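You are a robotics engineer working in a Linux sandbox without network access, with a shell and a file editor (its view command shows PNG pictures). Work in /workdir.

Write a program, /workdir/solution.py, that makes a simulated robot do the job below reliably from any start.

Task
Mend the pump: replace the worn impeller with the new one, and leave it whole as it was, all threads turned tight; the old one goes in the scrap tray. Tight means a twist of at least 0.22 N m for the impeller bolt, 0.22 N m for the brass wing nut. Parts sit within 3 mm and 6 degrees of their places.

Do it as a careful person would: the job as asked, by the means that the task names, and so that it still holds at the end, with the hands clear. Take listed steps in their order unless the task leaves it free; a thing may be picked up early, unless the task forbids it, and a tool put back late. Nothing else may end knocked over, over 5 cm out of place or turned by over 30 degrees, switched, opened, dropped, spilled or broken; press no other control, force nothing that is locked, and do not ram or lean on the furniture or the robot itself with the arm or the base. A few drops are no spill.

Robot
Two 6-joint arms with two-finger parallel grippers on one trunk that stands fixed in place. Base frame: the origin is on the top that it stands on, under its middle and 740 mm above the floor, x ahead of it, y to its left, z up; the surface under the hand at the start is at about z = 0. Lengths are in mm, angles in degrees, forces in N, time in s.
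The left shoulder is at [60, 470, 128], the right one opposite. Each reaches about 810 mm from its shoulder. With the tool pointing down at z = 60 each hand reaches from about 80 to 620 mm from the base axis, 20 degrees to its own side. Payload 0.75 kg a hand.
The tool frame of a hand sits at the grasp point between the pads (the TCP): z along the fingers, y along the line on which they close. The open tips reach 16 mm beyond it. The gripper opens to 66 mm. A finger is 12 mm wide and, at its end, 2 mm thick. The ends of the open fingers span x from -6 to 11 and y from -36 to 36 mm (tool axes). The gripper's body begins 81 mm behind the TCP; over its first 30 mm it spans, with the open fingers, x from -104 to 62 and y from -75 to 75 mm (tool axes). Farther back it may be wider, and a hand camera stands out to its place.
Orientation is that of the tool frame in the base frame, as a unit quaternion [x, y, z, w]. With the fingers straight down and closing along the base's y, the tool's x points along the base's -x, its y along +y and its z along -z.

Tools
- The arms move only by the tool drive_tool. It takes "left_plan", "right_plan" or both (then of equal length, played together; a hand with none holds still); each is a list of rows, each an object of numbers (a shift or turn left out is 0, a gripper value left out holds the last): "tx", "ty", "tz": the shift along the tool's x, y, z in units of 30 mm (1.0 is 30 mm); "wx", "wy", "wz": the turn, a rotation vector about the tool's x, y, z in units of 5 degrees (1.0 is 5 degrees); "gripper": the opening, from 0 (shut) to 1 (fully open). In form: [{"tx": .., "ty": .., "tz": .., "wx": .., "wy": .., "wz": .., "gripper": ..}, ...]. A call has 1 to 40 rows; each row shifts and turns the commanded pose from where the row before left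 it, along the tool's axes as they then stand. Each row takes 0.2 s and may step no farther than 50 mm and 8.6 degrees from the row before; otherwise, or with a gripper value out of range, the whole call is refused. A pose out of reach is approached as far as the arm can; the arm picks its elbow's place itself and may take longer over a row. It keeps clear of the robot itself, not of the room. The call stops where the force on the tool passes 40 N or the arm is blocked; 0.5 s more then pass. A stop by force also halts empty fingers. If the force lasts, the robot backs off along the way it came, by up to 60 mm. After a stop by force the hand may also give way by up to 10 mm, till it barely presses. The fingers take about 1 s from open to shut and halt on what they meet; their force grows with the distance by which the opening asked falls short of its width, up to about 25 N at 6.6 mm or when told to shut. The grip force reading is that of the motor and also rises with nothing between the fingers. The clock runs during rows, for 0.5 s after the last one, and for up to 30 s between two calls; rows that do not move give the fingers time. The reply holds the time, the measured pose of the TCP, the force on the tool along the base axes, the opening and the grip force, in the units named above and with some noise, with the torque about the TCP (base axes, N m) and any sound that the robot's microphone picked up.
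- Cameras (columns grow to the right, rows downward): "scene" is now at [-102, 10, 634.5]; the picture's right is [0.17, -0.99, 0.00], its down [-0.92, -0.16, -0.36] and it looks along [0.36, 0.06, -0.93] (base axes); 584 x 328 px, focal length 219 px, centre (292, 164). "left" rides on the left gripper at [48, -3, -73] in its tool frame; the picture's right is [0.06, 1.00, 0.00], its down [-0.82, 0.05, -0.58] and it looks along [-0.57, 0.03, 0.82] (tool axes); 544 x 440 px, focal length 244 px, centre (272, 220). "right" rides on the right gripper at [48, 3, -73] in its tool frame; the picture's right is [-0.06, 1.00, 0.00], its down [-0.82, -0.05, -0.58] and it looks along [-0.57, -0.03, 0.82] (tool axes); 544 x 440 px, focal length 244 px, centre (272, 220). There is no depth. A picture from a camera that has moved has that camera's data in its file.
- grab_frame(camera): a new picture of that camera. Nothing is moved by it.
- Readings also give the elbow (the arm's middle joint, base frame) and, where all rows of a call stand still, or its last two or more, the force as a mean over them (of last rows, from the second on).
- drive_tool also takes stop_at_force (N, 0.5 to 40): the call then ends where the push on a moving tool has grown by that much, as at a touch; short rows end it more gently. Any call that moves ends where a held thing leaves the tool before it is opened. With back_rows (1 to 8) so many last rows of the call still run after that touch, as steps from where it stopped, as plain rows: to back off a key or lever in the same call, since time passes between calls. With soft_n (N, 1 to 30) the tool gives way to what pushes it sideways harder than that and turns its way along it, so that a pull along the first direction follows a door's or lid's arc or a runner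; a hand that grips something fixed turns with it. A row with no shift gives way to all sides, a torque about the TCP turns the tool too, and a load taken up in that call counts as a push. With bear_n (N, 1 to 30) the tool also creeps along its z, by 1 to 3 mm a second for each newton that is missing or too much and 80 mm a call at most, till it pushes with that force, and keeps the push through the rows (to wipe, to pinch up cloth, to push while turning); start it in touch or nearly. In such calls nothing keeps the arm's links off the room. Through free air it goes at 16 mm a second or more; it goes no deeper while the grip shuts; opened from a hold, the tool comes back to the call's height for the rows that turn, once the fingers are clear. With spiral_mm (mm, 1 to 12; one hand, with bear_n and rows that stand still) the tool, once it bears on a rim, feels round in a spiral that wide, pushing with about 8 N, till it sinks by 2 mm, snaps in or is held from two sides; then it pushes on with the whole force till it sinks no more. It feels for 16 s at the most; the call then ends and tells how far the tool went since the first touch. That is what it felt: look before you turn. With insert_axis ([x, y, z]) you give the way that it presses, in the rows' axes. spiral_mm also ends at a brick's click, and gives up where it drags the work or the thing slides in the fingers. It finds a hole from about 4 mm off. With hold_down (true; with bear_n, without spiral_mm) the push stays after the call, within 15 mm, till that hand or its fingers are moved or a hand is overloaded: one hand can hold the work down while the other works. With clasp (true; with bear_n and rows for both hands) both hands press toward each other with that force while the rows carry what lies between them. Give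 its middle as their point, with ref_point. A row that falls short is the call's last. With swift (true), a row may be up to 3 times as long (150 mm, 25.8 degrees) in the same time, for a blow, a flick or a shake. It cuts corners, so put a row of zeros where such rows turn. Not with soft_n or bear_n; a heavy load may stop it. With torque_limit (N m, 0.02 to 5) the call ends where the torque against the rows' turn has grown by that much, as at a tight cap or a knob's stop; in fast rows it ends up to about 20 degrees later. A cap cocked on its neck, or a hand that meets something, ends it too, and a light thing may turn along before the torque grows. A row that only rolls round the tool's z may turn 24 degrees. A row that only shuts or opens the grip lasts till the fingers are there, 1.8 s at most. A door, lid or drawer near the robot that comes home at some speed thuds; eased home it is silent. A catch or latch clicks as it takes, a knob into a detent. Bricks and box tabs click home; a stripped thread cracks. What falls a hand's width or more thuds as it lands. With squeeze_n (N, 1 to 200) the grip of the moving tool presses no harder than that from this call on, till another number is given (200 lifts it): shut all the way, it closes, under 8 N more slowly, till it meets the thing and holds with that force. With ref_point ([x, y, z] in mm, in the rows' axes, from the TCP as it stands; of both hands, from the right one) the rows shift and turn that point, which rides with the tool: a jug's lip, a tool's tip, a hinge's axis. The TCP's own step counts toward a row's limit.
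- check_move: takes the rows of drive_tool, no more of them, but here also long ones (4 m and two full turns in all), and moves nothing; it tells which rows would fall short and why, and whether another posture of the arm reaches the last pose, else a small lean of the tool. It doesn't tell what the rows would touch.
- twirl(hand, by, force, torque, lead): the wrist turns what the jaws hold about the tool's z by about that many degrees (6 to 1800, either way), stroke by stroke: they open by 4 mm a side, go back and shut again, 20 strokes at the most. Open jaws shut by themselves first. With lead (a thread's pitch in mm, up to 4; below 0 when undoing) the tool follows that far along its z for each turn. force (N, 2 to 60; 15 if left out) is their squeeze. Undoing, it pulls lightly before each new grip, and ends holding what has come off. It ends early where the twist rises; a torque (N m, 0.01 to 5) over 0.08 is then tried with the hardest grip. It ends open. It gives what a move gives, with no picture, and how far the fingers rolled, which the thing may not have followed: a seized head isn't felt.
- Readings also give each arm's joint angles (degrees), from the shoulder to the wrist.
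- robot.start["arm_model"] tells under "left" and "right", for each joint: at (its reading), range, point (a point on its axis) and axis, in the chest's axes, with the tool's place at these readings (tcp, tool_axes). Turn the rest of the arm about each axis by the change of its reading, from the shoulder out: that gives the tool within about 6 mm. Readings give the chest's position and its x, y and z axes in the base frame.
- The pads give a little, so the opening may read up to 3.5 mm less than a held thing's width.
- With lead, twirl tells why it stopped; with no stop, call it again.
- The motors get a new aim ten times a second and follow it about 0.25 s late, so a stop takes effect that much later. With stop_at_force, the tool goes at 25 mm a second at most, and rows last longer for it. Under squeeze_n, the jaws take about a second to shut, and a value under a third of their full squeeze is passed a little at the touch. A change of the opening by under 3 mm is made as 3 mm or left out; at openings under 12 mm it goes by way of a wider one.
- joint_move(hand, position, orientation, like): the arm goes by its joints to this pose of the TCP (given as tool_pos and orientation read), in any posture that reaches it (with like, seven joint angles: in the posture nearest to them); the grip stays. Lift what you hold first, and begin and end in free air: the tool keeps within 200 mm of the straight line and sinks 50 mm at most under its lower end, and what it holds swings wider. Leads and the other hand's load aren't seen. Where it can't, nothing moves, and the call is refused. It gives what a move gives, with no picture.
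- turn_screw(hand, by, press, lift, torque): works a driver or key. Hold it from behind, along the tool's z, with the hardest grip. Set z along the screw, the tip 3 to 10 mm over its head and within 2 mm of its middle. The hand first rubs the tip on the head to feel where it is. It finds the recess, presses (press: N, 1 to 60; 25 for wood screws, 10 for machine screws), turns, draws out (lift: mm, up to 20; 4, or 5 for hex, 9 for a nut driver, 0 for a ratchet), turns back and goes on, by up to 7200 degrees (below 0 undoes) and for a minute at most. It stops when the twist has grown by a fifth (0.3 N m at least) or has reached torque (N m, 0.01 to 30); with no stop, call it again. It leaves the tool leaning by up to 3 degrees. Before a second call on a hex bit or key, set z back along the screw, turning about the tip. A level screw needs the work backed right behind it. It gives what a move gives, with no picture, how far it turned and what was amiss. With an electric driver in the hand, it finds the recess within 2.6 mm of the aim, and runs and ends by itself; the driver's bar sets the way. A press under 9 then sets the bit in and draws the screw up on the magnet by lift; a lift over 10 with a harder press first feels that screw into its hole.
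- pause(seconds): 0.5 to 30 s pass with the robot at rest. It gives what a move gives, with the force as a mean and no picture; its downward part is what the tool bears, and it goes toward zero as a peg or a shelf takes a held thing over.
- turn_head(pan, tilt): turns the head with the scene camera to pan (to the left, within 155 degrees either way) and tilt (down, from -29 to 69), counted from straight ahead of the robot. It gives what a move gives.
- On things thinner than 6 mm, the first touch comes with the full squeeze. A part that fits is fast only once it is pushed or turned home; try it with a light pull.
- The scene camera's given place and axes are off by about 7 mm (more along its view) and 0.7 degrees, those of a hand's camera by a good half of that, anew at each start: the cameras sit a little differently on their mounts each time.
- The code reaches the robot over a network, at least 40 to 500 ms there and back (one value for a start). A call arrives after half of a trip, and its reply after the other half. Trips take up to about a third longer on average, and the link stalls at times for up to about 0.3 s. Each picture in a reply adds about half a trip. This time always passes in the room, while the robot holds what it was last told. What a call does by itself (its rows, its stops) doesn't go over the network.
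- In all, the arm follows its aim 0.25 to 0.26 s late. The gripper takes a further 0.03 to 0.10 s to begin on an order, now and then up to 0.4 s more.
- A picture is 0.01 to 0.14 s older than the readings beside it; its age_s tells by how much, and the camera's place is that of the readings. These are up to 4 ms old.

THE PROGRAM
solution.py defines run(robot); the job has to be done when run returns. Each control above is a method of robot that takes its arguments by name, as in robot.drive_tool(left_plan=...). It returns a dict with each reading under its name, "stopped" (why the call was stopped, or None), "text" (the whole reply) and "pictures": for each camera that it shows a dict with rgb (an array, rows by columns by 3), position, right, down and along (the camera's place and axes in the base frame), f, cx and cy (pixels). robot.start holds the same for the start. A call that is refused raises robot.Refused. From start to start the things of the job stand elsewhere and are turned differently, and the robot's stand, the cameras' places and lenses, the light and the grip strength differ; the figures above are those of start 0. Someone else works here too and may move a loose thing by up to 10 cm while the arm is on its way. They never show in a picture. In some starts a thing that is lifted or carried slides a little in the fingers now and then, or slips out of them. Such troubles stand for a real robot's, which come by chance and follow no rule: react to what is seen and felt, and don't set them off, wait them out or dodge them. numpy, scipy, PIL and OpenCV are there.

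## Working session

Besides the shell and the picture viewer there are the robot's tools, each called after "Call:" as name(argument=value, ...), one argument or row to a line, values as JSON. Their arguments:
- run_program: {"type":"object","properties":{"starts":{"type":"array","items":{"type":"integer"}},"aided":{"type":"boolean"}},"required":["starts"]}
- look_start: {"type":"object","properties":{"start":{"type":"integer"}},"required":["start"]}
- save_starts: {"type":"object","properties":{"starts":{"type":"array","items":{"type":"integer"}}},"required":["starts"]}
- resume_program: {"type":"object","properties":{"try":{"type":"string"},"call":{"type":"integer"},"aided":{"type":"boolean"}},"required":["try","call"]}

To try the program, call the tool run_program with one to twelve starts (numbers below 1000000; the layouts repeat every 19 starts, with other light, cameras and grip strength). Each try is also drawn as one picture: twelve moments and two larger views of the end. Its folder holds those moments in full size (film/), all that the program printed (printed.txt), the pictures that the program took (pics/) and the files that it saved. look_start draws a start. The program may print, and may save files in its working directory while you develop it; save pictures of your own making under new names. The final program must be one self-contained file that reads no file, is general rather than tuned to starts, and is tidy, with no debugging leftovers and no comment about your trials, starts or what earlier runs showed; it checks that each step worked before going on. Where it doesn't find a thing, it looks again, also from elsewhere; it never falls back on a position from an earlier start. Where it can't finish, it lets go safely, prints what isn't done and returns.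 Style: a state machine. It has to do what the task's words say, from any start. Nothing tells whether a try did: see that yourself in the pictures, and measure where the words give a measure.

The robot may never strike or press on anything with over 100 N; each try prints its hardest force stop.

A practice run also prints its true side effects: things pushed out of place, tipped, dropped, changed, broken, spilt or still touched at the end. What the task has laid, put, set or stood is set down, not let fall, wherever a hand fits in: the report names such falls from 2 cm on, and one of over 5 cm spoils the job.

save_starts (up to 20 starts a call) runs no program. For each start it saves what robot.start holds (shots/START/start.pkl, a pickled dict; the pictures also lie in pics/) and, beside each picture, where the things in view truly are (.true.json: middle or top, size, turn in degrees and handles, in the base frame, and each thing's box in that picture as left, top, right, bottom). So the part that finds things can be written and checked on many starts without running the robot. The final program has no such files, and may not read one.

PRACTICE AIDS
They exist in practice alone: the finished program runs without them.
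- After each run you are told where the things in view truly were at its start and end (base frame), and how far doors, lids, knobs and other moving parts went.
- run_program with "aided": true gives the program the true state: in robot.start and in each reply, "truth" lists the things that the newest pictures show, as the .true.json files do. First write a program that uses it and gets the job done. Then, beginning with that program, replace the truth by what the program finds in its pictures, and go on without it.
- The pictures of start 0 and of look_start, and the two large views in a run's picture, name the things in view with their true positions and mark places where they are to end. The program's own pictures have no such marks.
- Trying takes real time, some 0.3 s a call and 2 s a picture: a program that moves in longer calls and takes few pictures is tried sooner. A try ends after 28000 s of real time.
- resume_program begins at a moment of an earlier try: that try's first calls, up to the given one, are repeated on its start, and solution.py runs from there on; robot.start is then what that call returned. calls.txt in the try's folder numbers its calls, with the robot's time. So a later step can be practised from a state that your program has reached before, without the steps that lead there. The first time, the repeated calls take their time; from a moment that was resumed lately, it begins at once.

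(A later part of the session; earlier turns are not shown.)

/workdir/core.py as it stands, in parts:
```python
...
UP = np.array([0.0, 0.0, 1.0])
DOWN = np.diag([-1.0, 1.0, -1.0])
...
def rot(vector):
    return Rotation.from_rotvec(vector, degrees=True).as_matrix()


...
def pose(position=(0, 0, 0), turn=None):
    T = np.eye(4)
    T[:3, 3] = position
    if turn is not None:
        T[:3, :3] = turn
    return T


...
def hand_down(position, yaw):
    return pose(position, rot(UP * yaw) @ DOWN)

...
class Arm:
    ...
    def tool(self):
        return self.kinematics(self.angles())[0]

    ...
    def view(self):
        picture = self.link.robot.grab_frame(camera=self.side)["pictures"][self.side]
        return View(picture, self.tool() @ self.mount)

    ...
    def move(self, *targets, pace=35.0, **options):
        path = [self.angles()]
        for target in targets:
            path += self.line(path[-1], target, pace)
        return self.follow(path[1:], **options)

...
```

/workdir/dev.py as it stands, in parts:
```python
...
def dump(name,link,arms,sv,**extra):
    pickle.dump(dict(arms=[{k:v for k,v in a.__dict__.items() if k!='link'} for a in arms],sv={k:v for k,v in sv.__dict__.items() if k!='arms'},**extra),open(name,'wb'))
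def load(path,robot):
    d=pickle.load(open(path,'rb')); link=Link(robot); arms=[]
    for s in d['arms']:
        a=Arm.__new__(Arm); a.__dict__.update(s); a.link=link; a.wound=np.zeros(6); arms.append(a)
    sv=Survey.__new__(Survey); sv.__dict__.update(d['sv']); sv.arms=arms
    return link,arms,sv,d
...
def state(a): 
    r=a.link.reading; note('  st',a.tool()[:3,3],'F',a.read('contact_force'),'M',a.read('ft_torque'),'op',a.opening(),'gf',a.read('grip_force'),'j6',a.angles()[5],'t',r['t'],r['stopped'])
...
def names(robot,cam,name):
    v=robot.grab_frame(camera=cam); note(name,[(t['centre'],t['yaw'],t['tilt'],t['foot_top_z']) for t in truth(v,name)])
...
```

```bash
cd /workdir && cat core.py
```

```text
import numpy as np
import cv2
from scipy.optimize import least_squares
from scipy.spatial.transform import Rotation

UP = np.array([0.0, 0.0, 1.0])
DOWN = np.diag([-1.0, 1.0, -1.0])


class Trouble(Exception):
    """A step did not work out."""


def note(*a):
    pass

# ---------------------------------------------------------------- geometry


def rot(vector):
    return Rotation.from_rotvec(vector, degrees=True).as_matrix()


def rotvec(matrix):
    return Rotation.from_matrix(matrix).as_rotvec(degrees=True)


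def pose(position=(0, 0, 0), turn=None):
    T = np.eye(4)
    T[:3, 3] = position
    if turn is not None:
        T[:3, :3] = turn
    return T


def shift(x=0.0, y=0.0, z=0.0):
    return pose((x, y, z))


def spin(angle):
    return pose(turn=rot(UP * angle))


def inverse(T):
    return pose(-T[:3, :3].T @ T[:3, 3], T[:3, :3].T)


def apply(T, points):
    return np.asarray(points, float) @ T[:3, :3].T + T[:3, 3]


def gap(A, B):
    """Shift and rotation vector, in the outer axes, that take pose A to pose B."""
    return np.r_[B[:3, 3] - A[:3, 3], rotvec(B[:3, :3] @ A[:3, :3].T)]


def nudge(T, step):
    return pose(T[:3, 3] + step[:3], rot(step[3:]) @ T[:3, :3])


def wrap(angle, period=360.0):
    return (angle + period / 2) % period - period / 2


def bearing(vector):
    return np.degrees(np.arctan2(vector[1], vector[0]))


def hand_down(position, yaw):
    return pose(position, rot(UP * yaw) @ DOWN)

# ---------------------------------------------------------------- outlines
# An outline is an array of edge points: place, tangent, outward direction and polarity
# (+1: brighter outside, -1: darker outside, 0: either).


def circle(radius, z, count, centre=(0, 0), polarity=0):
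    a = (np.arange(count) + 0.5) * 2 * np.pi / count
    out = np.stack([np.cos(a), np.sin(a), np.zeros(count)], 1)
    return np.hstack([out * radius + [*centre, z], np.cross(UP, out), out, np.full((count, 1), polarity)])


def segment(a, b, count, out, polarity=0):
    a, b = np.array(a, float), np.array(b, float)
    t = (np.arange(count)[:, None] + 0.5) / count
    rest = np.r_[(b - a) / np.linalg.norm(b - a), out, polarity]
    return np.hstack([a + t * (b - a), np.tile(rest, (count, 1))])


def strainer_outline():
    parts = [circle(82, 0, 120, polarity=1)]
    for radius, count in ((26.42, 12), (37.58, 18), (48.8, 22)):
        for a in np.arange(count) * 2 * np.pi / count:
            if count != 22 or abs(np.sin(a)) > 0.01:
                parts.append(circle(2.75, 0, 8, (radius * np.cos(a), radius * np.sin(a)), 1))
    return np.vstack(parts)


def finger_outline(opening):
    parts = []
    for s in (1, -1):
        y = opening / 2
        parts += [segment((1, s * (y + 0.15), 15.3), (7.8, s * (y + 0.2), 15.5), 14, (0, -s, 1), 1),
                  segment((-1.2, s * (y + 0.25), 13.4), (-10.78, s * (y + 2.81), -14), 24, (-1, -s, 0), 1),
                  segment((9.7, s * (y + 2.08), 13.55), (13.34, s * (y + 9.65), -4), 24, (1, 0, 0), 1)]
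    return np.vstack(parts)


STRAINER = strainer_outline()

# ---------------------------------------------------------------- pictures


def camera_pose(picture):
    u, _, vt = np.linalg.svd(np.array([picture["right"], picture["down"], picture["along"]], float).T)
    return pose(picture["position"], u @ vt)


class View:
    """A picture with its camera's pose, and the means to fit outlines to it."""

    def __init__(self, picture, camera):
        self.rgb = picture["rgb"]
        self.camera = camera
        self.focal = picture["f"]
        self.centre = np.array([picture["cx"], picture["cy"]])
        self.log = cv2.GaussianBlur(np.log(self.rgb.astype(np.float32) + 12), (0, 0), 0.7)
        self.clear = np.ones(self.rgb.shape[:2], np.float32)
        self.clear[:3] = self.clear[-3:] = self.clear[:, :3] = self.clear[:, -3:] = 0

    def project(self, points):
        p = apply(inverse(self.camera), points)
        return self.centre + self.focal * p[..., :2] / np.maximum(p[..., 2:], 1)

    def on_plane(self, pixels, z):
        rays = (np.asarray(pixels, float) - self.centre) / self.focal
        rays = np.concatenate([rays, np.ones_like(rays[..., :1])], -1) @ self.camera[:3, :3].T
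        return self.camera[:3, 3] + rays * (z - self.camera[2, 3]) / rays[..., 2:]

    @staticmethod
    def sample(image, pixels):
        uv = (pixels.reshape(-1, pixels.shape[-2], 2) - 0.5).astype(np.float32)
        values = cv2.remap(image, uv, None, cv2.INTER_LINEAR, borderMode=cv2.BORDER_REPLICATE)
        return values.reshape(pixels.shape[:-1] + image.shape[2:])

    def trace(self, outline, T):
        """The outline's points in space and in the picture, and their outward normals there."""
        points = apply(T, outline[:, :3])
        uv = self.project(points)
        along, out = (self.project(points + 0.05 * outline[:, k:k + 3] @ T[:3, :3].T) - uv for k in (3, 6))
        normal = along[:, ::-1] * [1, -1] / (np.linalg.norm(along, axis=1, keepdims=True) + 1e-12)
        return points, uv, normal * np.where((normal * out).sum(1) < 0, -1, 1)[:, None]

    def edges(self, uv, normal, polarity, reach):
        """How far along each normal the likeliest edge lies, and whether there is one."""
        s = np.arange(-reach - 1, reach + 1.01, 0.5)
        values = self.sample(self.log, uv[:, None] + normal[:, None] * s[:, None])
        step, s = values[:, 2:] - values[:, :-2], s[1:-1]
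        strength = np.where(polarity[:, None] != 0, polarity[:, None] * step.mean(2), np.sqrt((step ** 2).mean(2)))
        inner = strength[:, 1:-1]
        peak = (inner >= strength[:, 2:]) & (inner > strength[:, :-2])
        k = np.argmax(peak * inner * np.exp(-0.5 * (s[1:-1] / reach) ** 2), 1) + 1
        i = np.arange(len(uv))
        a, b, c = strength[i, k - 1], strength[i, k], strength[i, k + 1]
        return s[k] + 0.25 * (a - c) / np.minimum(a - 2 * b + c, -1e-6), peak[i, k - 1] & (b > 0.03)

    def search(self, outline, guesses, span, step):
        """Slides each guessed pose over a grid of level shifts; gives the pose that lies best on edges."""
        smooth = cv2.GaussianBlur(self.log.mean(2), (0, 0), 1.0)
        slope = np.dstack([cv2.Sobel(smooth, cv2.CV_32F, *d) / 8 * self.clear for d in ((1, 0), (0, 1))])
        ticks = np.arange(-span, span + 0.01, step)
        grid = np.stack(np.meshgrid(ticks, ticks, [0.0]), -1).reshape(-1, 3)
        best = (-np.inf, None)
        for T in guesses:
            points, _, normal = self.trace(outline, T)
            rise = (self.sample(slope, self.project(points + grid[:, None])) * normal).sum(2)
            score = np.clip(np.where(outline[:, 9] != 0, rise * outline[:, 9], abs(rise)), -0.1, 0.1).mean(1)
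            if score.max() > best[0]:
                best = (score.max(), pose(grid[score.argmax()]) @ T)
        return best[1]

    def fit(self, outline, T, slack, reaches=(4, 3, 2, 2, 1.5, 1.5), prior=None):
        """Draws the outline onto the edges. Gives its pose and the share of its visible points that match."""
        prior = T if prior is None else prior
        stiffness = np.diag(0.5 / np.asarray(slack, float) ** 2)
        for reach in reaches:
            points, uv, normal = self.trace(outline, T)
            offset, found = self.edges(uv, normal, outline[:, 9], reach)
            visible = self.sample(self.clear, uv) > 0.99
            motions = [np.tile(e, (len(uv), 1)) for e in np.eye(3)]
            motions += [np.radians(np.cross(e, points - T[:3, 3])) for e in np.eye(3)]
            J = np.array([((self.project(points + 0.01 * m) - uv) * normal).sum(1) * 100 for m in motions]).T
            step = np.zeros(6)
            for _ in range(6):
                weight = found * visible / (1 + ((offset - J @ step) * 4 / reach) ** 2) ** 2
                step = np.linalg.solve(J.T @ (J * weight[:, None]) + stiffness,
                                       J.T @ (weight * offset) + stiffness @ gap(T, prior))
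            T = nudge(T, step)
        matched = found & visible & (abs(offset - J @ step) < 0.7)
        self.last = (outline, T, matched)
        return T, matched.sum() / max(visible.sum(), 0.25 * len(uv))

# ---------------------------------------------------------------- arms


class Arm:
    """One arm. Its poses are corrected for the joints' zero errors, its moves for their stiction."""

    JOINTS = [0, 1, 3, 4, 5, 6]
    PLAY = np.array([0.15, 0.8, 0.38, 0.15, 0.15, 0.12])
    FINE = np.array([0.06, 0.08, 0.08, 0.12, 0.12, 0.3])

    def __init__(self, link, side):
        self.link, self.side = link, side
        self.sign = 1 if side == "left" else -1
        model = link.reading["arm_model"][side]
        chest = pose(link.reading["chest position"], np.array(link.reading["chest axes"]).T)
        axes = np.array(model["axis"])[self.JOINTS] @ chest[:3, :3].T
        self.axes = axes / np.linalg.norm(axes, axis=1, keepdims=True)
        self.points = apply(chest, np.array(model["point"])[self.JOINTS])
        self.limits = np.array(model["range"])[self.JOINTS]
        self.zero = np.array(model["at"])[self.JOINTS]
        self.home = chest @ pose(model["tcp"], Rotation.from_matrix(np.array(model["tool_axes"]).T).as_matrix())
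        self.shoulder = self.points[1]
        self.bias = np.zeros(6)
        self.wound = np.zeros(6)
        self.mount = inverse(self.reported()) @ camera_pose(link.reading["pictures"][side])
        self.nominal_mount = self.mount

    def read(self, name):
        return np.array(self.link.reading[f"{self.side}_{name}"])

    def reported(self):
        return pose(self.read("tool_pos"), Rotation.from_quat(self.read("orientation")).as_matrix())

    def kinematics(self, q):
        """The tool's pose at joint angles q, and its change per degree of each joint."""
        T, axes, points = np.eye(4), [], []
        for axis, point, turn in zip(self.axes, self.points, rot(self.axes * (q - self.zero)[:, None])):
            axes.append(T[:3, :3] @ axis)
            points.append(apply(T, point))
            T = T @ pose(point - turn @ point, turn)
        T = T @ self.home
        return T, np.hstack([np.radians(np.cross(axes, T[:3, 3] - np.array(points))), axes]).T

    def solve(self, target, q):
        """The joint angles near q for a pose, or None."""
        for _ in range(30):
            T, J = self.kinematics(q)
            error = gap(T, target)
            if np.abs(error).max() < 0.005:
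                return q
            step = np.linalg.solve(J.T @ J + 1e-4 * np.eye(6), J.T @ error)
            q = q + step * min(1, 20 / np.abs(step).max())
        return None

    def angles(self):
        """The true joint angles: the rounded readings, refined by the reported pose, plus the zero errors."""
        q = self.read("joint angles")[self.JOINTS]
        T, J = self.kinematics(q)
        weighted = J.T / np.repeat([0.06, 0.04], 3) ** 2
        return q + np.linalg.solve(weighted @ J + np.eye(6) / 0.04 ** 2, weighted @ gap(T, self.reported())) + self.bias

    def tool(self):
        return self.kinematics(self.angles())[0]

    def opening(self):
        return float(self.read("opening"))

    def view(self):
        picture = self.link.robot.grab_frame(camera=self.side)["pictures"][self.side]
        return View(picture, self.tool() @ self.mount)

    def posture(self, target):
        """The joint angles for a pose, with the elbow up, or None where the arm cannot take it."""
        azimuth = bearing(target[:3, 3] - self.shoulder)
        turn = wrap(bearing(-target[:3, 0]) - azimuth)
        q = self.solve(target, np.array([-self.sign * azimuth, 10, 80, 0, 90, self.sign * turn]))
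        if q is None:
            return None
        q[5] = wrap(q[5])
        return q if self.allows(q) else None

    def allows(self, q):
        return np.all((q - self.bias > self.limits[:, 0] + 1) & (q - self.bias < self.limits[:, 1] - 1))

    def above(self, position, turn=0.0):
        """The hand pointing down at a position, turned by so much from the middle of the wrist's range."""
        return hand_down(position, bearing(np.asarray(position) - self.shoulder) + turn)

    def turn(self):
        return self.sign * self.angles()[5]

    def line(self, q, target, pace):
        """Joint angles along the straight line from q to a pose, a row apart; the wrist rolls within its range."""
        start, end = self.kinematics(q)[0], self.posture(target)
        if end is None:
            raise Trouble(f"a place is out of the {self.side} arm's reach")
        lean = np.cross(start[:3, 2], target[:3, 2])
        lean *= np.degrees(np.arctan2(np.linalg.norm(lean), start[:3, 2] @ target[:3, 2])) / (np.linalg.norm(lean) + 1e-12)
        way = np.r_[target[:3, 3] - start[:3, 3], lean]
        swing = np.linalg.norm(lean) + abs(end[5] - q[5] - end[0] + q[0])
        count = int(np.ceil(max(np.linalg.norm(way[:3]) / pace, swing / 6.0, 1)))
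        path, first = [], q
        for k in range(1, count + 1):
            q = self.solve(nudge(start, way * k / count), q)
            if q is None or not self.allows(np.r_[q[:5], 0]):
                raise Trouble(f"a way leads out of the {self.side} arm's reach")
            path.append(np.r_[q[:5], first[5] + (end[5] - first[5]) * k / count])
        return path

    def follow(self, path, grip=None, rest=0, **options):
        """Drives through joint angles, leading each joint by its stiction in the way that it is to go."""
        start = self.angles()
        wound, anchor = self.wound.copy(), start.copy()
        aim = first = start + self.PLAY * wound
        before, rows = self.kinematics(aim - self.bias)[0], []
        for q in path:
            moving = np.abs(q - anchor) > self.FINE
            wound[moving] = np.sign(q - anchor)[moving]
            anchor[moving] = q[moving]
            aim = q + self.PLAY * wound
            after = self.kinematics(aim - self.bias)[0]
            step = inverse(before) @ after
            rows.append(dict(zip(("tx", "ty", "tz", "wx", "wy", "wz"),
                                 map(float, np.r_[step[:3, 3] / 30, rotvec(step[:3, :3]) / 5]))))
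            before = after
        if grip is not None:
            rows[0]["gripper"] = float(grip) / 66
        rows += [{}] * rest
        for k in range(0, len(rows), 40):
            stopped = self.link.call("drive_tool", **{f"{self.side}_plan": rows[k:k + 40]}, **options)["stopped"]
            if stopped:
                self.wound[:] = 0
                return stopped
        moved = self.angles() - start
        self.wound = np.clip(self.wound + (aim - first - moved) / self.PLAY, -1, 1)
        dragged = (np.abs(moved) > 0.25) & (np.sign(moved) == wound) | (np.abs(path[-1] - start) > 3)
        self.wound[dragged] = wound[dragged]
        return None

    def move(self, *targets, pace=35.0, **options):
        path = [self.angles()]
        for target in targets:
            path += self.line(path[-1], target, pace)
        return self.follow(path[1:], **options)

    def settle(self, target, within=0.4, tries=8, **options):
        """Moves to a pose and corrects until the readings agree with it."""
        for k in range(tries):
            error = gap(self.tool(), target)
            if np.linalg.norm(error[:3]) < within and np.linalg.norm(error[3:]) < 0.5 + within:
                break
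            self.move(target, **options)
        note('    settle', k, gap(self.tool(), target))

    def grip(self, opening, **options):
        rows = [{"gripper": float(opening) / 66}, {}]
        self.link.call("drive_tool", **{f"{self.side}_plan": rows}, **options)
        return self.opening()

    def roll(self, angle, pace=20.0, rest=0, **options):
        """Rolls the hand about its own axis, anticlockwise as seen from above. Gives how far it went."""
        count = int(np.ceil(abs(angle) / pace))
        before = self.angles()[5]
        self.link.call("drive_tool", **{f"{self.side}_plan": [{"wz": -angle / count / 5}] * count + [{}] * rest}, **options)
        self.wound[5] = np.sign(angle) * self.sign
        return (self.angles()[5] - before) * self.sign

    def find_mount(self):
        """Finds where the hand's camera truly sits, from the open fingers in its picture."""
        view = self.view()
        view.camera = self.nominal_mount
        outline = finger_outline(self.opening())
        T = view.search(outline, [shift(z=z) for z in range(-14, 15, 2)], 12, 0.6)
        T, share = view.fit(outline, T, [6, 6, 6, 0.3, 0.3, 0.3])
        note('mount', self.side, gap(np.eye(4), T), share)
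        if share > 0.6:
            self.mount = inverse(T) @ self.nominal_mount
        return share > 0.6


class Link:
    """The robot and its latest readings."""

    def __init__(self, robot):
        self.robot = robot
        self.reading = dict(robot.start)

    def call(self, name, **arguments):
        reply = getattr(self.robot, name)(**arguments)
        self.reading.update(reply)
        return reply


class Survey:
    """Works out the pump's place and the joints' zero errors from the hands' sightings of the pump."""

    def __init__(self, arms, guess):
        self.arms, self.guess, self.pump = arms, guess, guess
        self.sightings = []

    def add(self, arm, seen):
        self.sightings.append((self.arms.index(arm), arm.angles() - arm.bias, inverse(arm.tool()) @ seen))
        spread = np.r_[np.tile([0.7, 0.7, 0.7, 2.5, 2.5, 2.5], 2), 8, 8, 0.7, 4]

        def pump_at(x):
            return nudge(self.guess, np.r_[x[12:15], 0, 0, x[15]])

        def misfit(x):
            errors = [gap(self.arms[k].kinematics(q + x[6 * k:6 * k + 6])[0] @ relative, pump_at(x))
                      for k, q, relative in self.sightings]
            return np.r_[(np.array(errors) / np.repeat([0.7, 0.25], 3)).ravel(), x / spread]

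        x = least_squares(misfit, np.zeros(16), method="lm").x
        self.pump = pump_at(x)
        for k, each in enumerate(self.arms):
            each.bias = x[6 * k:6 * k + 6]
        note('survey', x, 'res', misfit(x)[:-16].reshape(-1, 6)[-1] * np.repeat([0.7, 0.25], 3))
```

```bash
cd /workdir && cat dev.py && cat solution.py && cat mont.py && cat vis0.py
```

```text
import sys, pickle, numpy as np, cv2
import core
from core import *
np.set_printoptions(precision=2, suppress=True, linewidth=220)
LOG=open('log.txt','w')
def note(*a): print(*[round(x,2) if isinstance(x,float) else x for x in a],file=LOG,flush=True)
core.note=note
def truth(r,name): return [t for t in r['truth'] if t['name']==name]
def draw(view,name):
    im=cv2.resize(view.rgb,None,fx=2,fy=2,interpolation=cv2.INTER_CUBIC).copy()
    if hasattr(view,'last'):
        o,T,ok=view.last
        for u,k in zip(view.trace(o,T)[1],ok): cv2.circle(im,(int(u[0]*2),int(u[1]*2)),1,(0,255,0) if k else (255,0,0),-1)
    cv2.imwrite(name,im[...,::-1])
def dump(name,link,arms,sv,**extra):
    pickle.dump(dict(arms=[{k:v for k,v in a.__dict__.items() if k!='link'} for a in arms],sv={k:v for k,v in sv.__dict__.items() if k!='arms'},**extra),open(name,'wb'))
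def load(path,robot):
    d=pickle.load(open(path,'rb')); link=Link(robot); arms=[]
    for s in d['arms']:
        a=Arm.__new__(Arm); a.__dict__.update(s); a.link=link; a.wound=np.zeros(6); arms.append(a)
    sv=Survey.__new__(Survey); sv.__dict__.update(d['sv']); sv.arms=arms
    return link,arms,sv,d
def see(a,T,outline=None,span=24,zs=(-12,-6,0,6,12),yaws=(-3,0,3)):
    v=a.view()
    T=v.search(STRAINER[::2],[shift(z=z)@T@spin(y) for z in zs for y in yaws],span,1.5)
    T,share=v.fit(STRAINER,T,[30,30,30,5,5,5]); note('seen',share,T[:3,3],rotvec(T[:3,:3])); return T
def state(a): 
    r=a.link.reading; note('  st',a.tool()[:3,3],'F',a.read('contact_force'),'M',a.read('ft_torque'),'op',a.opening(),'gf',a.read('grip_force'),'j6',a.angles()[5],'t',r['t'],r['stopped'])
def extra(r):
    note('  TEXT',[l for l in r['text'].split('\n') if not l.startswith(('left_','right_','chest','head pan','t:'))])
def prelude(robot):
    link=Link(robot); L,R=Arm(link,'left'),Arm(link,'right')
    c=np.array(truth(robot.start,'pump strainer')[0]['centre']); c[2]=142
    sv=Survey([L,R],pose(c)@spin(90))
    R.move(hand_down([330,-300,250],0)); L.move(hand_down([200,250,250],0))
    R.move(hand_down([380,-300,100],60)); L.move(hand_down([190,300,100],-90))
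    L.find_mount(); R.find_mount()
    R.move(hand_down([330,-300,250],0)); L.move(hand_down([200,250,250],0))
    for a in (R,L):
        for d,z,y in ((80,110,-90),(50,65,-30)):
            a.move(hand_down(c+[0,a.sign*d,z],a.sign*y),rest=2); sv.add(a,see(a,sv.pump))
        a.move(hand_down([200,300*a.sign,250],-45*a.sign))
    return link,L,R,sv
def names(robot,cam,name):
    v=robot.grab_frame(camera=cam); note(name,[(t['centre'],t['yaw'],t['tilt'],t['foot_top_z']) for t in truth(v,name)])
def touch(a,n=3,rows=8):
    T=a.tool(); r=a.link.call('drive_tool',**{a.side+'_plan':[{}]*rows},bear_n=n); a.wound[:]=0; note('touch',gap(T,a.tool())); state(a); extra(r)
import sys; sys.path.insert(0,'/workdir')
from dev import *
H=np.vstack([circle(84,0,120),circle(46,0,80),circle(10,16,40)])
def run(robot):
    link,(L,R),sv,d=load('/workdir/runs/012_start14/state.pkl',robot); a=L
    c=sv.pump[:3,3]-[0,0,34]
    a.move(a.above(c+[0,0,90],-90)); a.settle(a.above(c+[0,0,50],-90),1,tries=3)
    v=a.view(); T=v.search(H,[sv.pump@shift(z=-34)],6,.5); T,s=v.fit(H,T,[5,5,1,.5,.5,.5]); note(s,T[:3,3]); draw(v,'fit.png')
    G=a.above(T[:3,3]+[0,0,10+16.5],-90); a.grip(40); a.settle(G,.6); state(a); a.grip(0); state(a); names(robot,'left','impeller bolt')
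    dump('state.pkl',link,[L,R],sv,G=G)
    for k in range(8):
        a.roll(6,pace=2,rest=2); state(a)
    names(robot,'left','impeller bolt')
    a.roll(90,pace=10,rest=2); state(a); names(robot,'left','impeller bolt')
    for k in range(10):
        a.roll(-12,pace=3,rest=2); state(a)
    names(robot,'left','impeller bolt')
import sys,glob
from PIL import Image, ImageDraw
def mont(files,out='v/a.png',cols=3,rot=True,scale=1.0,crop=None):
    ims=[]
    for f in files:
        im=Image.open(f).convert('RGB')
        if crop: im=im.crop(crop)
        if rot and 'scene' not in f and 'film' not in f: im=im.rotate(180)
        if scale!=1: im=im.resize((int(im.width*scale),int(im.height*scale)),Image.LANCZOS)
        ImageDraw.Draw(im).text((3,3),f.split('/')[-1],fill=(255,0,255))
        ims.append(im)
    w=max(i.width for i in ims);h=max(i.height for i in ims)
    cols=min(cols,len(ims))
    s=Image.new('RGB',(w*cols,h*((len(ims)+cols-1)//cols)))
    for j,i in enumerate(ims): s.paste(i,((j%cols)*w,(j//cols)*h))
    s.save(out)
if __name__=='__main__':
    import argparse
    a=argparse.ArgumentParser(); a.add_argument('files',nargs='+'); a.add_argument('-c',type=int,default=3); a.add_argument('-s',type=float,default=1); a.add_argument('-n',action='store_true'); a.add_argument('--crop',type=int,nargs=4); a.add_argument('-o',default='v/a.png')
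    a=a.parse_args(); mont(a.files,a.o,a.c,not a.n,a.s,a.crop)
import numpy as np, cv2, pickle
from scipy.spatial.transform import Rotation as Rot
np.set_printoptions(precision=2, suppress=True, linewidth=200)
def camof(pic):
    R=np.array([pic['right'],pic['down'],pic['along']],float).T
    u,s,vt=np.linalg.svd(R); return np.array(pic['position'],float),u@vt
def proj(P,C,R,pic):
    q=(np.asarray(P,float)-C)@R
    return np.stack([pic['cx']+pic['f']*q[...,0]/q[...,2],pic['cy']+pic['f']*q[...,1]/q[...,2]],-1)
def rect(pic,C,R,c,z,half=100,res=0.4):
    g=np.arange(-half,half,res)
    X,Y=np.meshgrid(-g,-g,indexing='ij')
    P=np.stack([c[0]+X,c[1]+Y,np.full_like(X,z)],-1)
    uv=proj(P,C,R,pic).astype(np.float32)
    return cv2.remap(pic['rgb'],uv[...,0],uv[...,1],cv2.INTER_CUBIC)
def show(ims,cols=3,out='v/a.png'):
    h=max(i.shape[0] for i in ims);w=max(i.shape[1] for i in ims)
    s=np.zeros((h*((len(ims)+cols-1)//cols),w*cols,3),np.uint8)
    for j,i in enumerate(ims):
        if i.ndim==2: i=np.dstack([i]*3)
        s[(j//cols)*h:(j//cols)*h+i.shape[0],(j%cols)*w:(j%cols)*w+i.shape[1]]=i
    cv2.imwrite(out,s[...,::-1])

def circle(r,z,n,c=(0,0),sign=0,a0=0,a1=360):
    a=np.radians(a0+(np.arange(n)+.5)*(a1-a0)/n)
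    P=np.stack([c[0]+r*np.cos(a),c[1]+r*np.sin(a),np.full(n,float(z))],1)
    N=np.stack([np.cos(a),np.sin(a),np.zeros(n)],1)
    T=np.stack([-np.sin(a),np.cos(a),np.zeros(n)],1)
    return np.hstack([P,T,N,np.full((n,1),sign)])
def holes(rr=(26.4,37.6,49)):
    H=[]
    for r,n in zip(rr,(12,18,22)):
        for i in range(n):
            if n==22 and i%11==0: continue
            a=2*np.pi*i/n+np.pi/2; H.append((r*np.cos(a),r*np.sin(a)))
    return np.array(H)
def strainer(rr=(26.4,37.6,49),rh=2.75,R=82):
    return np.vstack([circle(rh,0,8,c,1) for c in holes(rr)]+[circle(R,0,120,sign=1)])
def prep(pic,s=0.7):
    return cv2.GaussianBlur(np.log(pic['rgb'].astype(np.float32)+12),(0,0),s)
def samp(img,uv):
    sh=uv.shape[:-1]; uv=uv.reshape(-1,sh[-1],2).astype(np.float32)
    return cv2.remap(img,uv[...,0]-.5,uv[...,1]-.5,cv2.INTER_LINEAR,borderMode=cv2.BORDER_REPLICATE).reshape(*sh,-1)
def pn(M,p,Ro,C,R,pic):
    P=M[:,:3]@Ro.T+p
    uv=proj(P,C,R,pic); t=proj(P+.05*M[:,3:6]@Ro.T,C,R,pic)-uv; o=proj(P+.05*M[:,6:9]@Ro.T,C,R,pic)-uv
    n=np.stack([t[:,1],-t[:,0]],1); n/=np.linalg.norm(n,axis=1,keepdims=True)+1e-12
    n*=np.where((n*o).sum(1)<0,-1,1)[:,None]
    return P,uv,n
def edges(img,uv,n,sign,w,thr=0.03):
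    s=np.arange(-w-1,w+1.01,.5)
    v=samp(img,uv[:,None]+n[:,None]*s[None,:,None])
    d=v[:,2:]-v[:,:-2]; s=s[1:-1]
    g=np.where(sign[:,None]!=0,sign[:,None]*d.mean(2),np.sqrt((d**2).mean(2)))
    pk=(g[:,1:-1]>=g[:,2:])&(g[:,1:-1]>g[:,:-2])
    k=np.argmax(np.where(pk,g[:,1:-1]*np.exp(-.5*(s[1:-1]/w)**2),0),1)+1; i=np.arange(len(g))
    a,b,c=g[i,k-1],g[i,k],g[i,k+1]
    off=s[k]+.25*(a-c)/np.minimum(a-2*b+c,-1e-6)
    ok=pk[i,k-1]&(b>thr)&(uv[:,0]>3)&(uv[:,0]<img.shape[1]-3)&(uv[:,1]>3)&(uv[:,1]<img.shape[0]-3)
    return off,ok
def refine(M,p,Ro,C,R,pic,img,ws=(4,3,2,2,1.5,1.5),sp=30,sr=5):
    p0,R0=p.copy(),Ro.copy()
    for w in ws:
        P,uv,n=pn(M,p,Ro,C,R,pic)
        off,ok=edges(img,uv,n,M[:,9],w)
        J=[]
        for e in np.eye(3): J.append(((proj(P+.01*e,C,R,pic)-uv)*n).sum(1)/.01)
        for e in np.eye(3): J.append(((proj(P+.01*np.pi/180*np.cross(e,P-p),C,R,pic)-uv)*n).sum(1)/.01)
        J=np.array(J).T; x=np.zeros(6)
        L=np.diag(1/np.array([sp]*3+[sr]*3)**2); x0=np.r_[p0-p,Rot.from_matrix(R0@Ro.T).as_rotvec(degrees=True)]
        for _ in range(6):
            wt=ok/(1+((off-J@x)/(w/4))**2)**2
            x=np.linalg.solve(J.T@(J*wt[:,None])+L,J.T@(wt*off)+L@x0)
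        p=p+x[:3]; Ro=Rot.from_rotvec(x[3:],degrees=True).as_matrix()@Ro
    r=off-J@x
    return p,Ro,ok&(abs(r)<.7),r,uv+n*off[:,None],n
def coarse(M,p,Ro,C,R,pic,img,span=24,step=1.5,zs=(-12,-6,0,6,12),yaws=(-3,0,3)):
    gx=cv2.Sobel(img,cv2.CV_32F,1,0).mean(2)/8; gy=cv2.Sobel(img,cv2.CV_32F,0,1).mean(2)/8
    G=np.dstack([gx,gy]); best=(-1,)
    g=np.arange(-span,span+.1,step); D=np.stack(np.meshgrid(g,g,[0]),-1).reshape(-1,3)
    for z in zs:
      for y in yaws:
        Ry=Rot.from_euler('z',y,degrees=True).as_matrix()@Ro
        P,uv,n=pn(M,p+[0,0,z],Ry,C,R,pic)
        v=(samp(G,proj(P[None]+D[:,None],C,R,pic))*n).sum(2)
        sc=np.clip(np.where(M[:,9]!=0,v*M[:,9],abs(v)),-.1,.1).mean(1); k=sc.argmax()
        if sc[k]>best[0]: best=(sc[k],p+[0,0,z]+D[k],Ry)
    return best
def fk(am,q):
    R=np.eye(3);t=np.zeros(3);A=[];P=[]
    for i in (0,1,3,4,5,6):
        a=np.array(am['axis'][i]);a=a/np.linalg.norm(a);p=np.array(am['point'][i])+[0,0,128]
        A.append(R@a);P.append(R@p+t)
        Ri=Rot.from_rotvec(a*(q[i]-am['at'][i]),degrees=True).as_matrix()
        t=R@(p-Ri@p)+t;R=R@Ri
    return R@(np.array(am['tcp'])+[0,0,128])+t,R@np.array(am['tool_axes']).T,np.array(A),np.array(P)
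def jac(am,q):
    p,R,A,P=fk(am,q); return p,R,np.array([np.r_[np.cross(a,p-pp)*np.pi/180,a] for a,pp in zip(A,P)]).T
def ik(am,q,p1,R1):
    q=np.array(q,float)
    for _ in range(20):
        p,R,J=jac(am,q); q[[0,1,3,4,5,6]]+=np.linalg.solve(J,np.r_[p1-p,Rot.from_matrix(R1@R.T).as_rotvec(degrees=True)])
    return q
def plot(series,out='v/a.png',w=1500,h=170):
    ims=[]
    for name,ys in series:
        im=np.full((h,w,3),255,np.uint8); lo=min(np.min(y) for y in ys);hi=max(np.max(y) for y in ys)
        for y,c in zip(ys,[(255,0,0),(0,0,255),(0,160,0),(0,0,0)]):
            P=np.stack([np.linspace(5,w-5,len(y)),h-8-(np.array(y)-lo)/(hi-lo+1e-9)*(h-16)],1).astype(np.int32)
            cv2.polylines(im,[P],False,c,1,cv2.LINE_AA)
        cv2.putText(im,f'{name} {lo:.2f}..{hi:.2f}',(5,14),0,.5,(0,0,0)); im[-1]=0; ims.append(im)
    show(ims,1,out)
```

```bash
cd /workdir && python -c "
import json
for t in json.load(open('shots/14/pics/000_scene.true.json')): print(t)
" 2>&1 | cut -c1-400; ls shots/14 shots/14/pics runs; cat runs/013_start14/printed.txt | cut -c1-300 | tail -30; python -c "
import pickle
d=pickle.load(open('shots/14/start.pkl','rb'))
print(d['arm_model']['right'])"
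```

```text
time_s
things
runs:
002_start1
003_start14
004_start14
004_start15
004_start2
005_start14
005_start15
005_start2
006_start14
007_start14
008_start14
009_start14
010_start14
011_start14
012_start14
013_start14

shots/14:
pics
start.pkl

shots/14/pics:
000_left.json
000_left.png
000_left.true.json
000_right.json
000_right.png
000_right.true.json
000_scene.json
000_scene.png
000_scene.true.json
{'at': [59.92, 16.52, 0.0, 50.5, 0.03, 113.73, 59.81], 'range': [[-175.0, 175.0], [-104.0, 70.0], [0.0, 0.0], [2.0, 178.0], [-175.0, 175.0], [-105.0, 126.0], [-175.0, 175.0]], 'point': [[60.0, -470.0, -48.0], [60.0, -470.0, 0.0], [60.0, -470.0, 0.0], [131.4, -346.8, 270.7], [223.6, -187.5, 348.8], [269.8, -107.8, 387.9], [269.1, -108.9, 283.1]], 'axis': [[0.0, 0.0, 1.0], [-0.8653, 0.5012, 0.0], [0.0, 0.0, 0.0], [-0.8653, 0.5012, 0.0], [0.4614, 0.7966, 0.3905], [-0.8654, 0.501, 0.0005], [-0.0069, -0.011, -0.9999]], 'slides': [False, False, False, False, False, False, False], 'tcp': [268.5, -110.0, 188.1], 'tool_axes': [[-1.0, -0.0013, 0.0061], [-0.0013, 0.9999, -0.0109], [-0.0061, -0.011, -0.9999]]}
```

View /workdir/runs/013_start14/film.png

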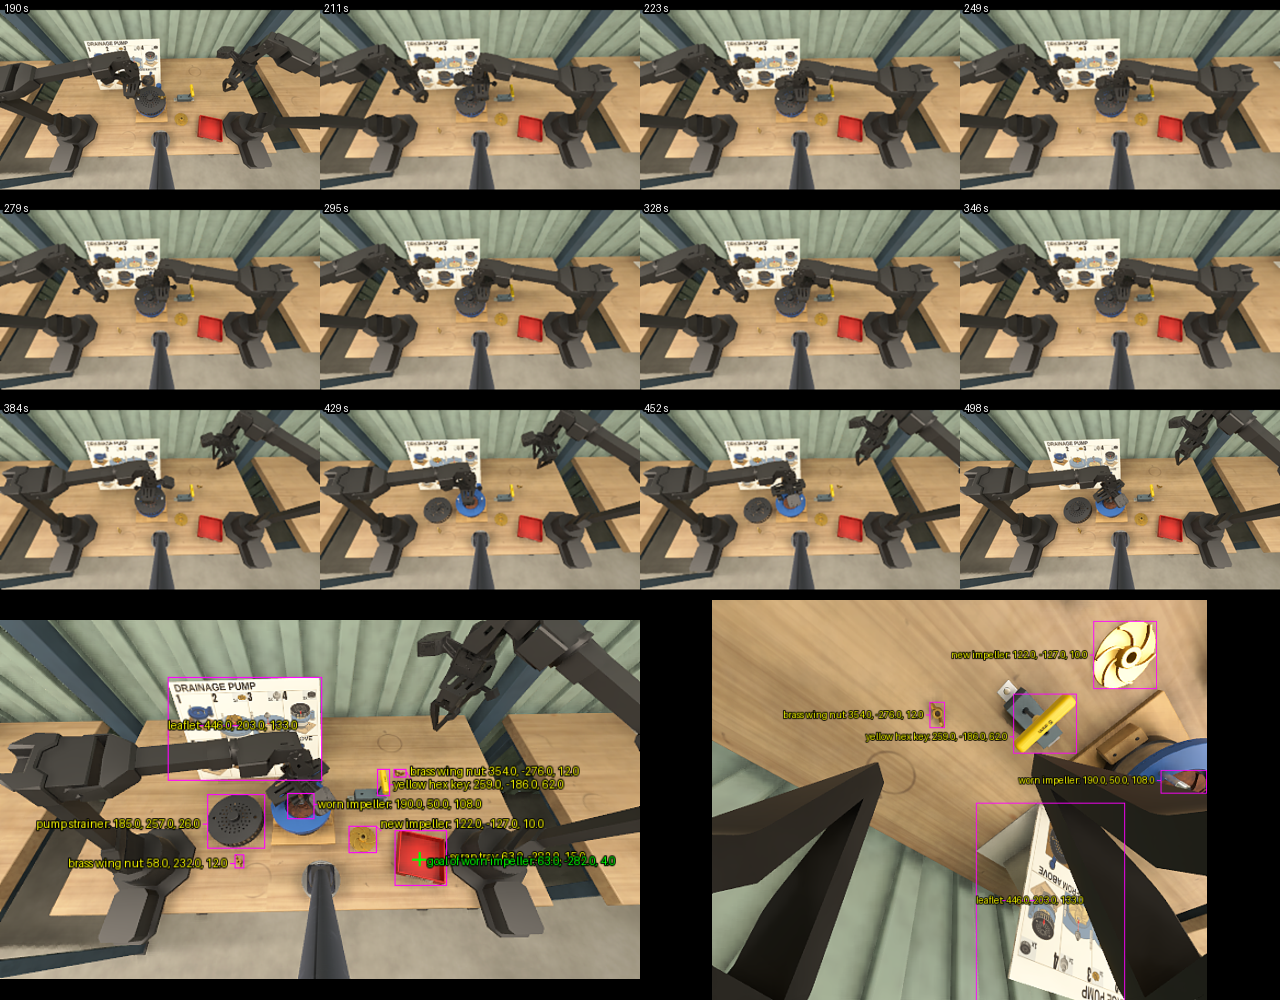

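```bash
cd /workdir && python -c "
import json
for t in json.load(open('shots/14/pics/000_scene.true.json'))['things']: print(t)
" 2>&1 | cut -c1-500; ls runs/013_start14/pics | tail; tail -5 runs/013_start14/calls.txt | cut -c1-200
```

```text
{'name': 'new impeller', 'centre': [122.0, -127.0, 10.0], 'size': [80.0, 80.0, 20.0], 'yaw': -100.0, 'tilt': 0, 'foot_top_z': [0.0, 20.0], 'box': [318, 188, 343, 212]}
{'name': 'pump strainer', 'centre': [190.0, 50.0, 134.0], 'size': [164.0, 164.0, 52.0], 'yaw': -90.0, 'tilt': 0, 'foot_top_z': [108.0, 160.0], 'box': [245, 139, 303, 193]}
{'name': 'brass wing nut', 'centre': [190.0, 112.0, 154.0], 'size': [39.0, 16.0, 24.0], 'yaw': -90.0, 'tilt': 0, 'foot_top_z': [142.0, 166.0], 'box': [244, 158, 259, 165]}
{'name': 'brass wing nut', 'centre': [190.0, -12.0, 154.0], 'size': [39.0, 16.0, 24.0], 'yaw': -90.0, 'tilt': 0, 'foot_top_z': [142.0, 166.0], 'box': [289, 157, 303, 164]}
{'name': 'worn impeller', 'centre': [190.0, 50.0, 108.0], 'size': [80.0, 80.0, 20.0], 'yaw': -90.0, 'tilt': 0, 'foot_top_z': [98.0, 118.0], 'box': [262, 162, 288, 178]}
{'name': 'scrap tray', 'top': [63.0, -282.0, 4.0], 'size': [116.0, 116.0], 'yaw': 75.0}
{'name': 'yellow hex key', 'centre': [259.0, -186.0, 62.0], 'size': [78.0, 15.0, 116.0], 'yaw': 0.0, 'tilt': 2, 'foot_top_z': [3.0, 121.0], 'box': [344, 136, 355, 160]}
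{'name': 'leaflet', 'centre': [446.0, 203.0, 133.0], 'size': [420.0, 193.0, 265.0], 'yaw': -88.0, 'tilt': 0, 'foot_top_z': [0.0, 265.0], 'box': [153, 55, 293, 146]}
{'name': 'scrap tray', 'centre': [63.0, -282.0, 15.0], 'size': [125.0, 125.0, 30.0], 'yaw': -105.0, 'tilt': 0, 'foot_top_z': [0.0, 30.0], 'box': [360, 192, 407, 242]}
329_left.json
329_left.png
337_left.json
337_left.png
347_left.json
347_left.png
349_left.json
349_left.png
360_left.json
360_left.png
308 492.4 s drive_tool
309 494.3 s drive_tool
310 496.2 s drive_tool
311 498.1 s drive_tool
312 498.3 s grab_frame
```

```bash
cd /workdir && cat > solution.py <<'EOF'
import sys; sys.path.insert(0,'/workdir')
from dev import *
def lean(p,yaw,az,th):
    ax=np.array([-np.sin(np.radians(az)),np.cos(np.radians(az)),0])
    return pose(p,rot(ax*-th)@rot(UP*yaw)@DOWN)
def run(robot):
    link,(L,R),sv,d=load('/workdir/runs/012_start14/state.pkl',robot); a=R
    shots=[]
    def shot():
        v=a.view(); shots.append((v.rgb,v.camera,v.focal,v.centre,a.tool())); 
    k=np.array([259,-186,113.5])
    for p,y in (((0,0,110),90),((0,0,50),90),((0,0,50),0),((0,0,50),180),((20,0,50),180),((0,30,35),90),((0,70,40),90)):
        a.move(hand_down(k+p,y),rest=2); shot(); state(a)
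    a.move(hand_down(k+(0,0,90),90))
    a.move(lean(k+(0,-70,60),90,90,35),rest=2); shot()
    a.move(lean(k+(0,-70,-10),90,90,50),rest=2); shot()
    a.move(hand_down(k+(0,-50,90),90))
    names(robot,'right','yellow hex key')
    dump('state.pkl',link,[L,R],sv,shots=shots)
EOF
```

```text
(no output)
```

Call:
resume_program(
  try="012_start14",
  call=277,
  aided=true,
)

```text
start 14: the program ran to its end; ended at 484 s after 21 calls; force stops 0; side effects: none; picture: runs/014_start14/film.png
truly, at the start (base frame, mm): new impeller middle [122.0, -127.0, 10.0], turned -100.0 degrees; pump strainer middle [190.0, 50.0, 134.0], turned -90.0 degrees; brass wing nut middle [190.0, 112.0, 154.0], turned -90.0 degrees; brass wing nut middle [190.0, -12.0, 154.0], turned -90.0 degrees; worn impeller middle [190.0, 50.0, 108.0], turned -90.0 degrees; scrap tray top [63.0, -282.0, 4.0], turned 75.0 degrees; yellow hex key middle [259.0, -186.0, 62.0], turned 0.0 degrees; leaflet middle [446.0, 203.0, 133.0], turned -88.0 degrees; scrap tray middle [63.0, -282.0, 15.0], turned -105.0 degrees
truly, at the end (base frame, mm): new impeller middle [122.0, -127.0, 10.0], turned -100.0 degrees; pump strainer middle [185.0, 257.0, 26.0], turned -90.0 degrees; impeller bolt middle [190.0, 50.0, 120.0], turned -90.0 degrees; brass wing nut middle [58.0, 232.0, 12.0], turned -148.0 degrees; brass wing nut middle [354.0, -276.0, 12.0], turned -113.0 degrees; worn impeller middle [190.0, 50.0, 108.0], turned -90.0 degrees; scrap tray top [63.0, -282.0, 4.0], turned 75.0 degrees; yellow hex key middle [259.0, -186.0, 62.0], turned 0.0 degrees; scrap tray middle [63.0, -282.0, 15.0], turned -105.0 degrees; leaflet middle [446.0, 203.0, 133.0], turned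 -88.0 degrees
```

```bash
cd /workdir && ls runs/014_start14/pics; python mont.py $(ls runs/014_start14/pics/*right.png | tail -10 | head -9) -c 3
```

```text
326_right.json
326_right.png
328_right.json
328_right.png
330_right.json
330_right.png
332_right.json
332_right.png
334_right.json
334_right.png
337_right.json
337_right.png
339_right.json
339_right.png
342_right.json
342_right.png
344_right.json
344_right.png
346_right.json
346_right.png
```

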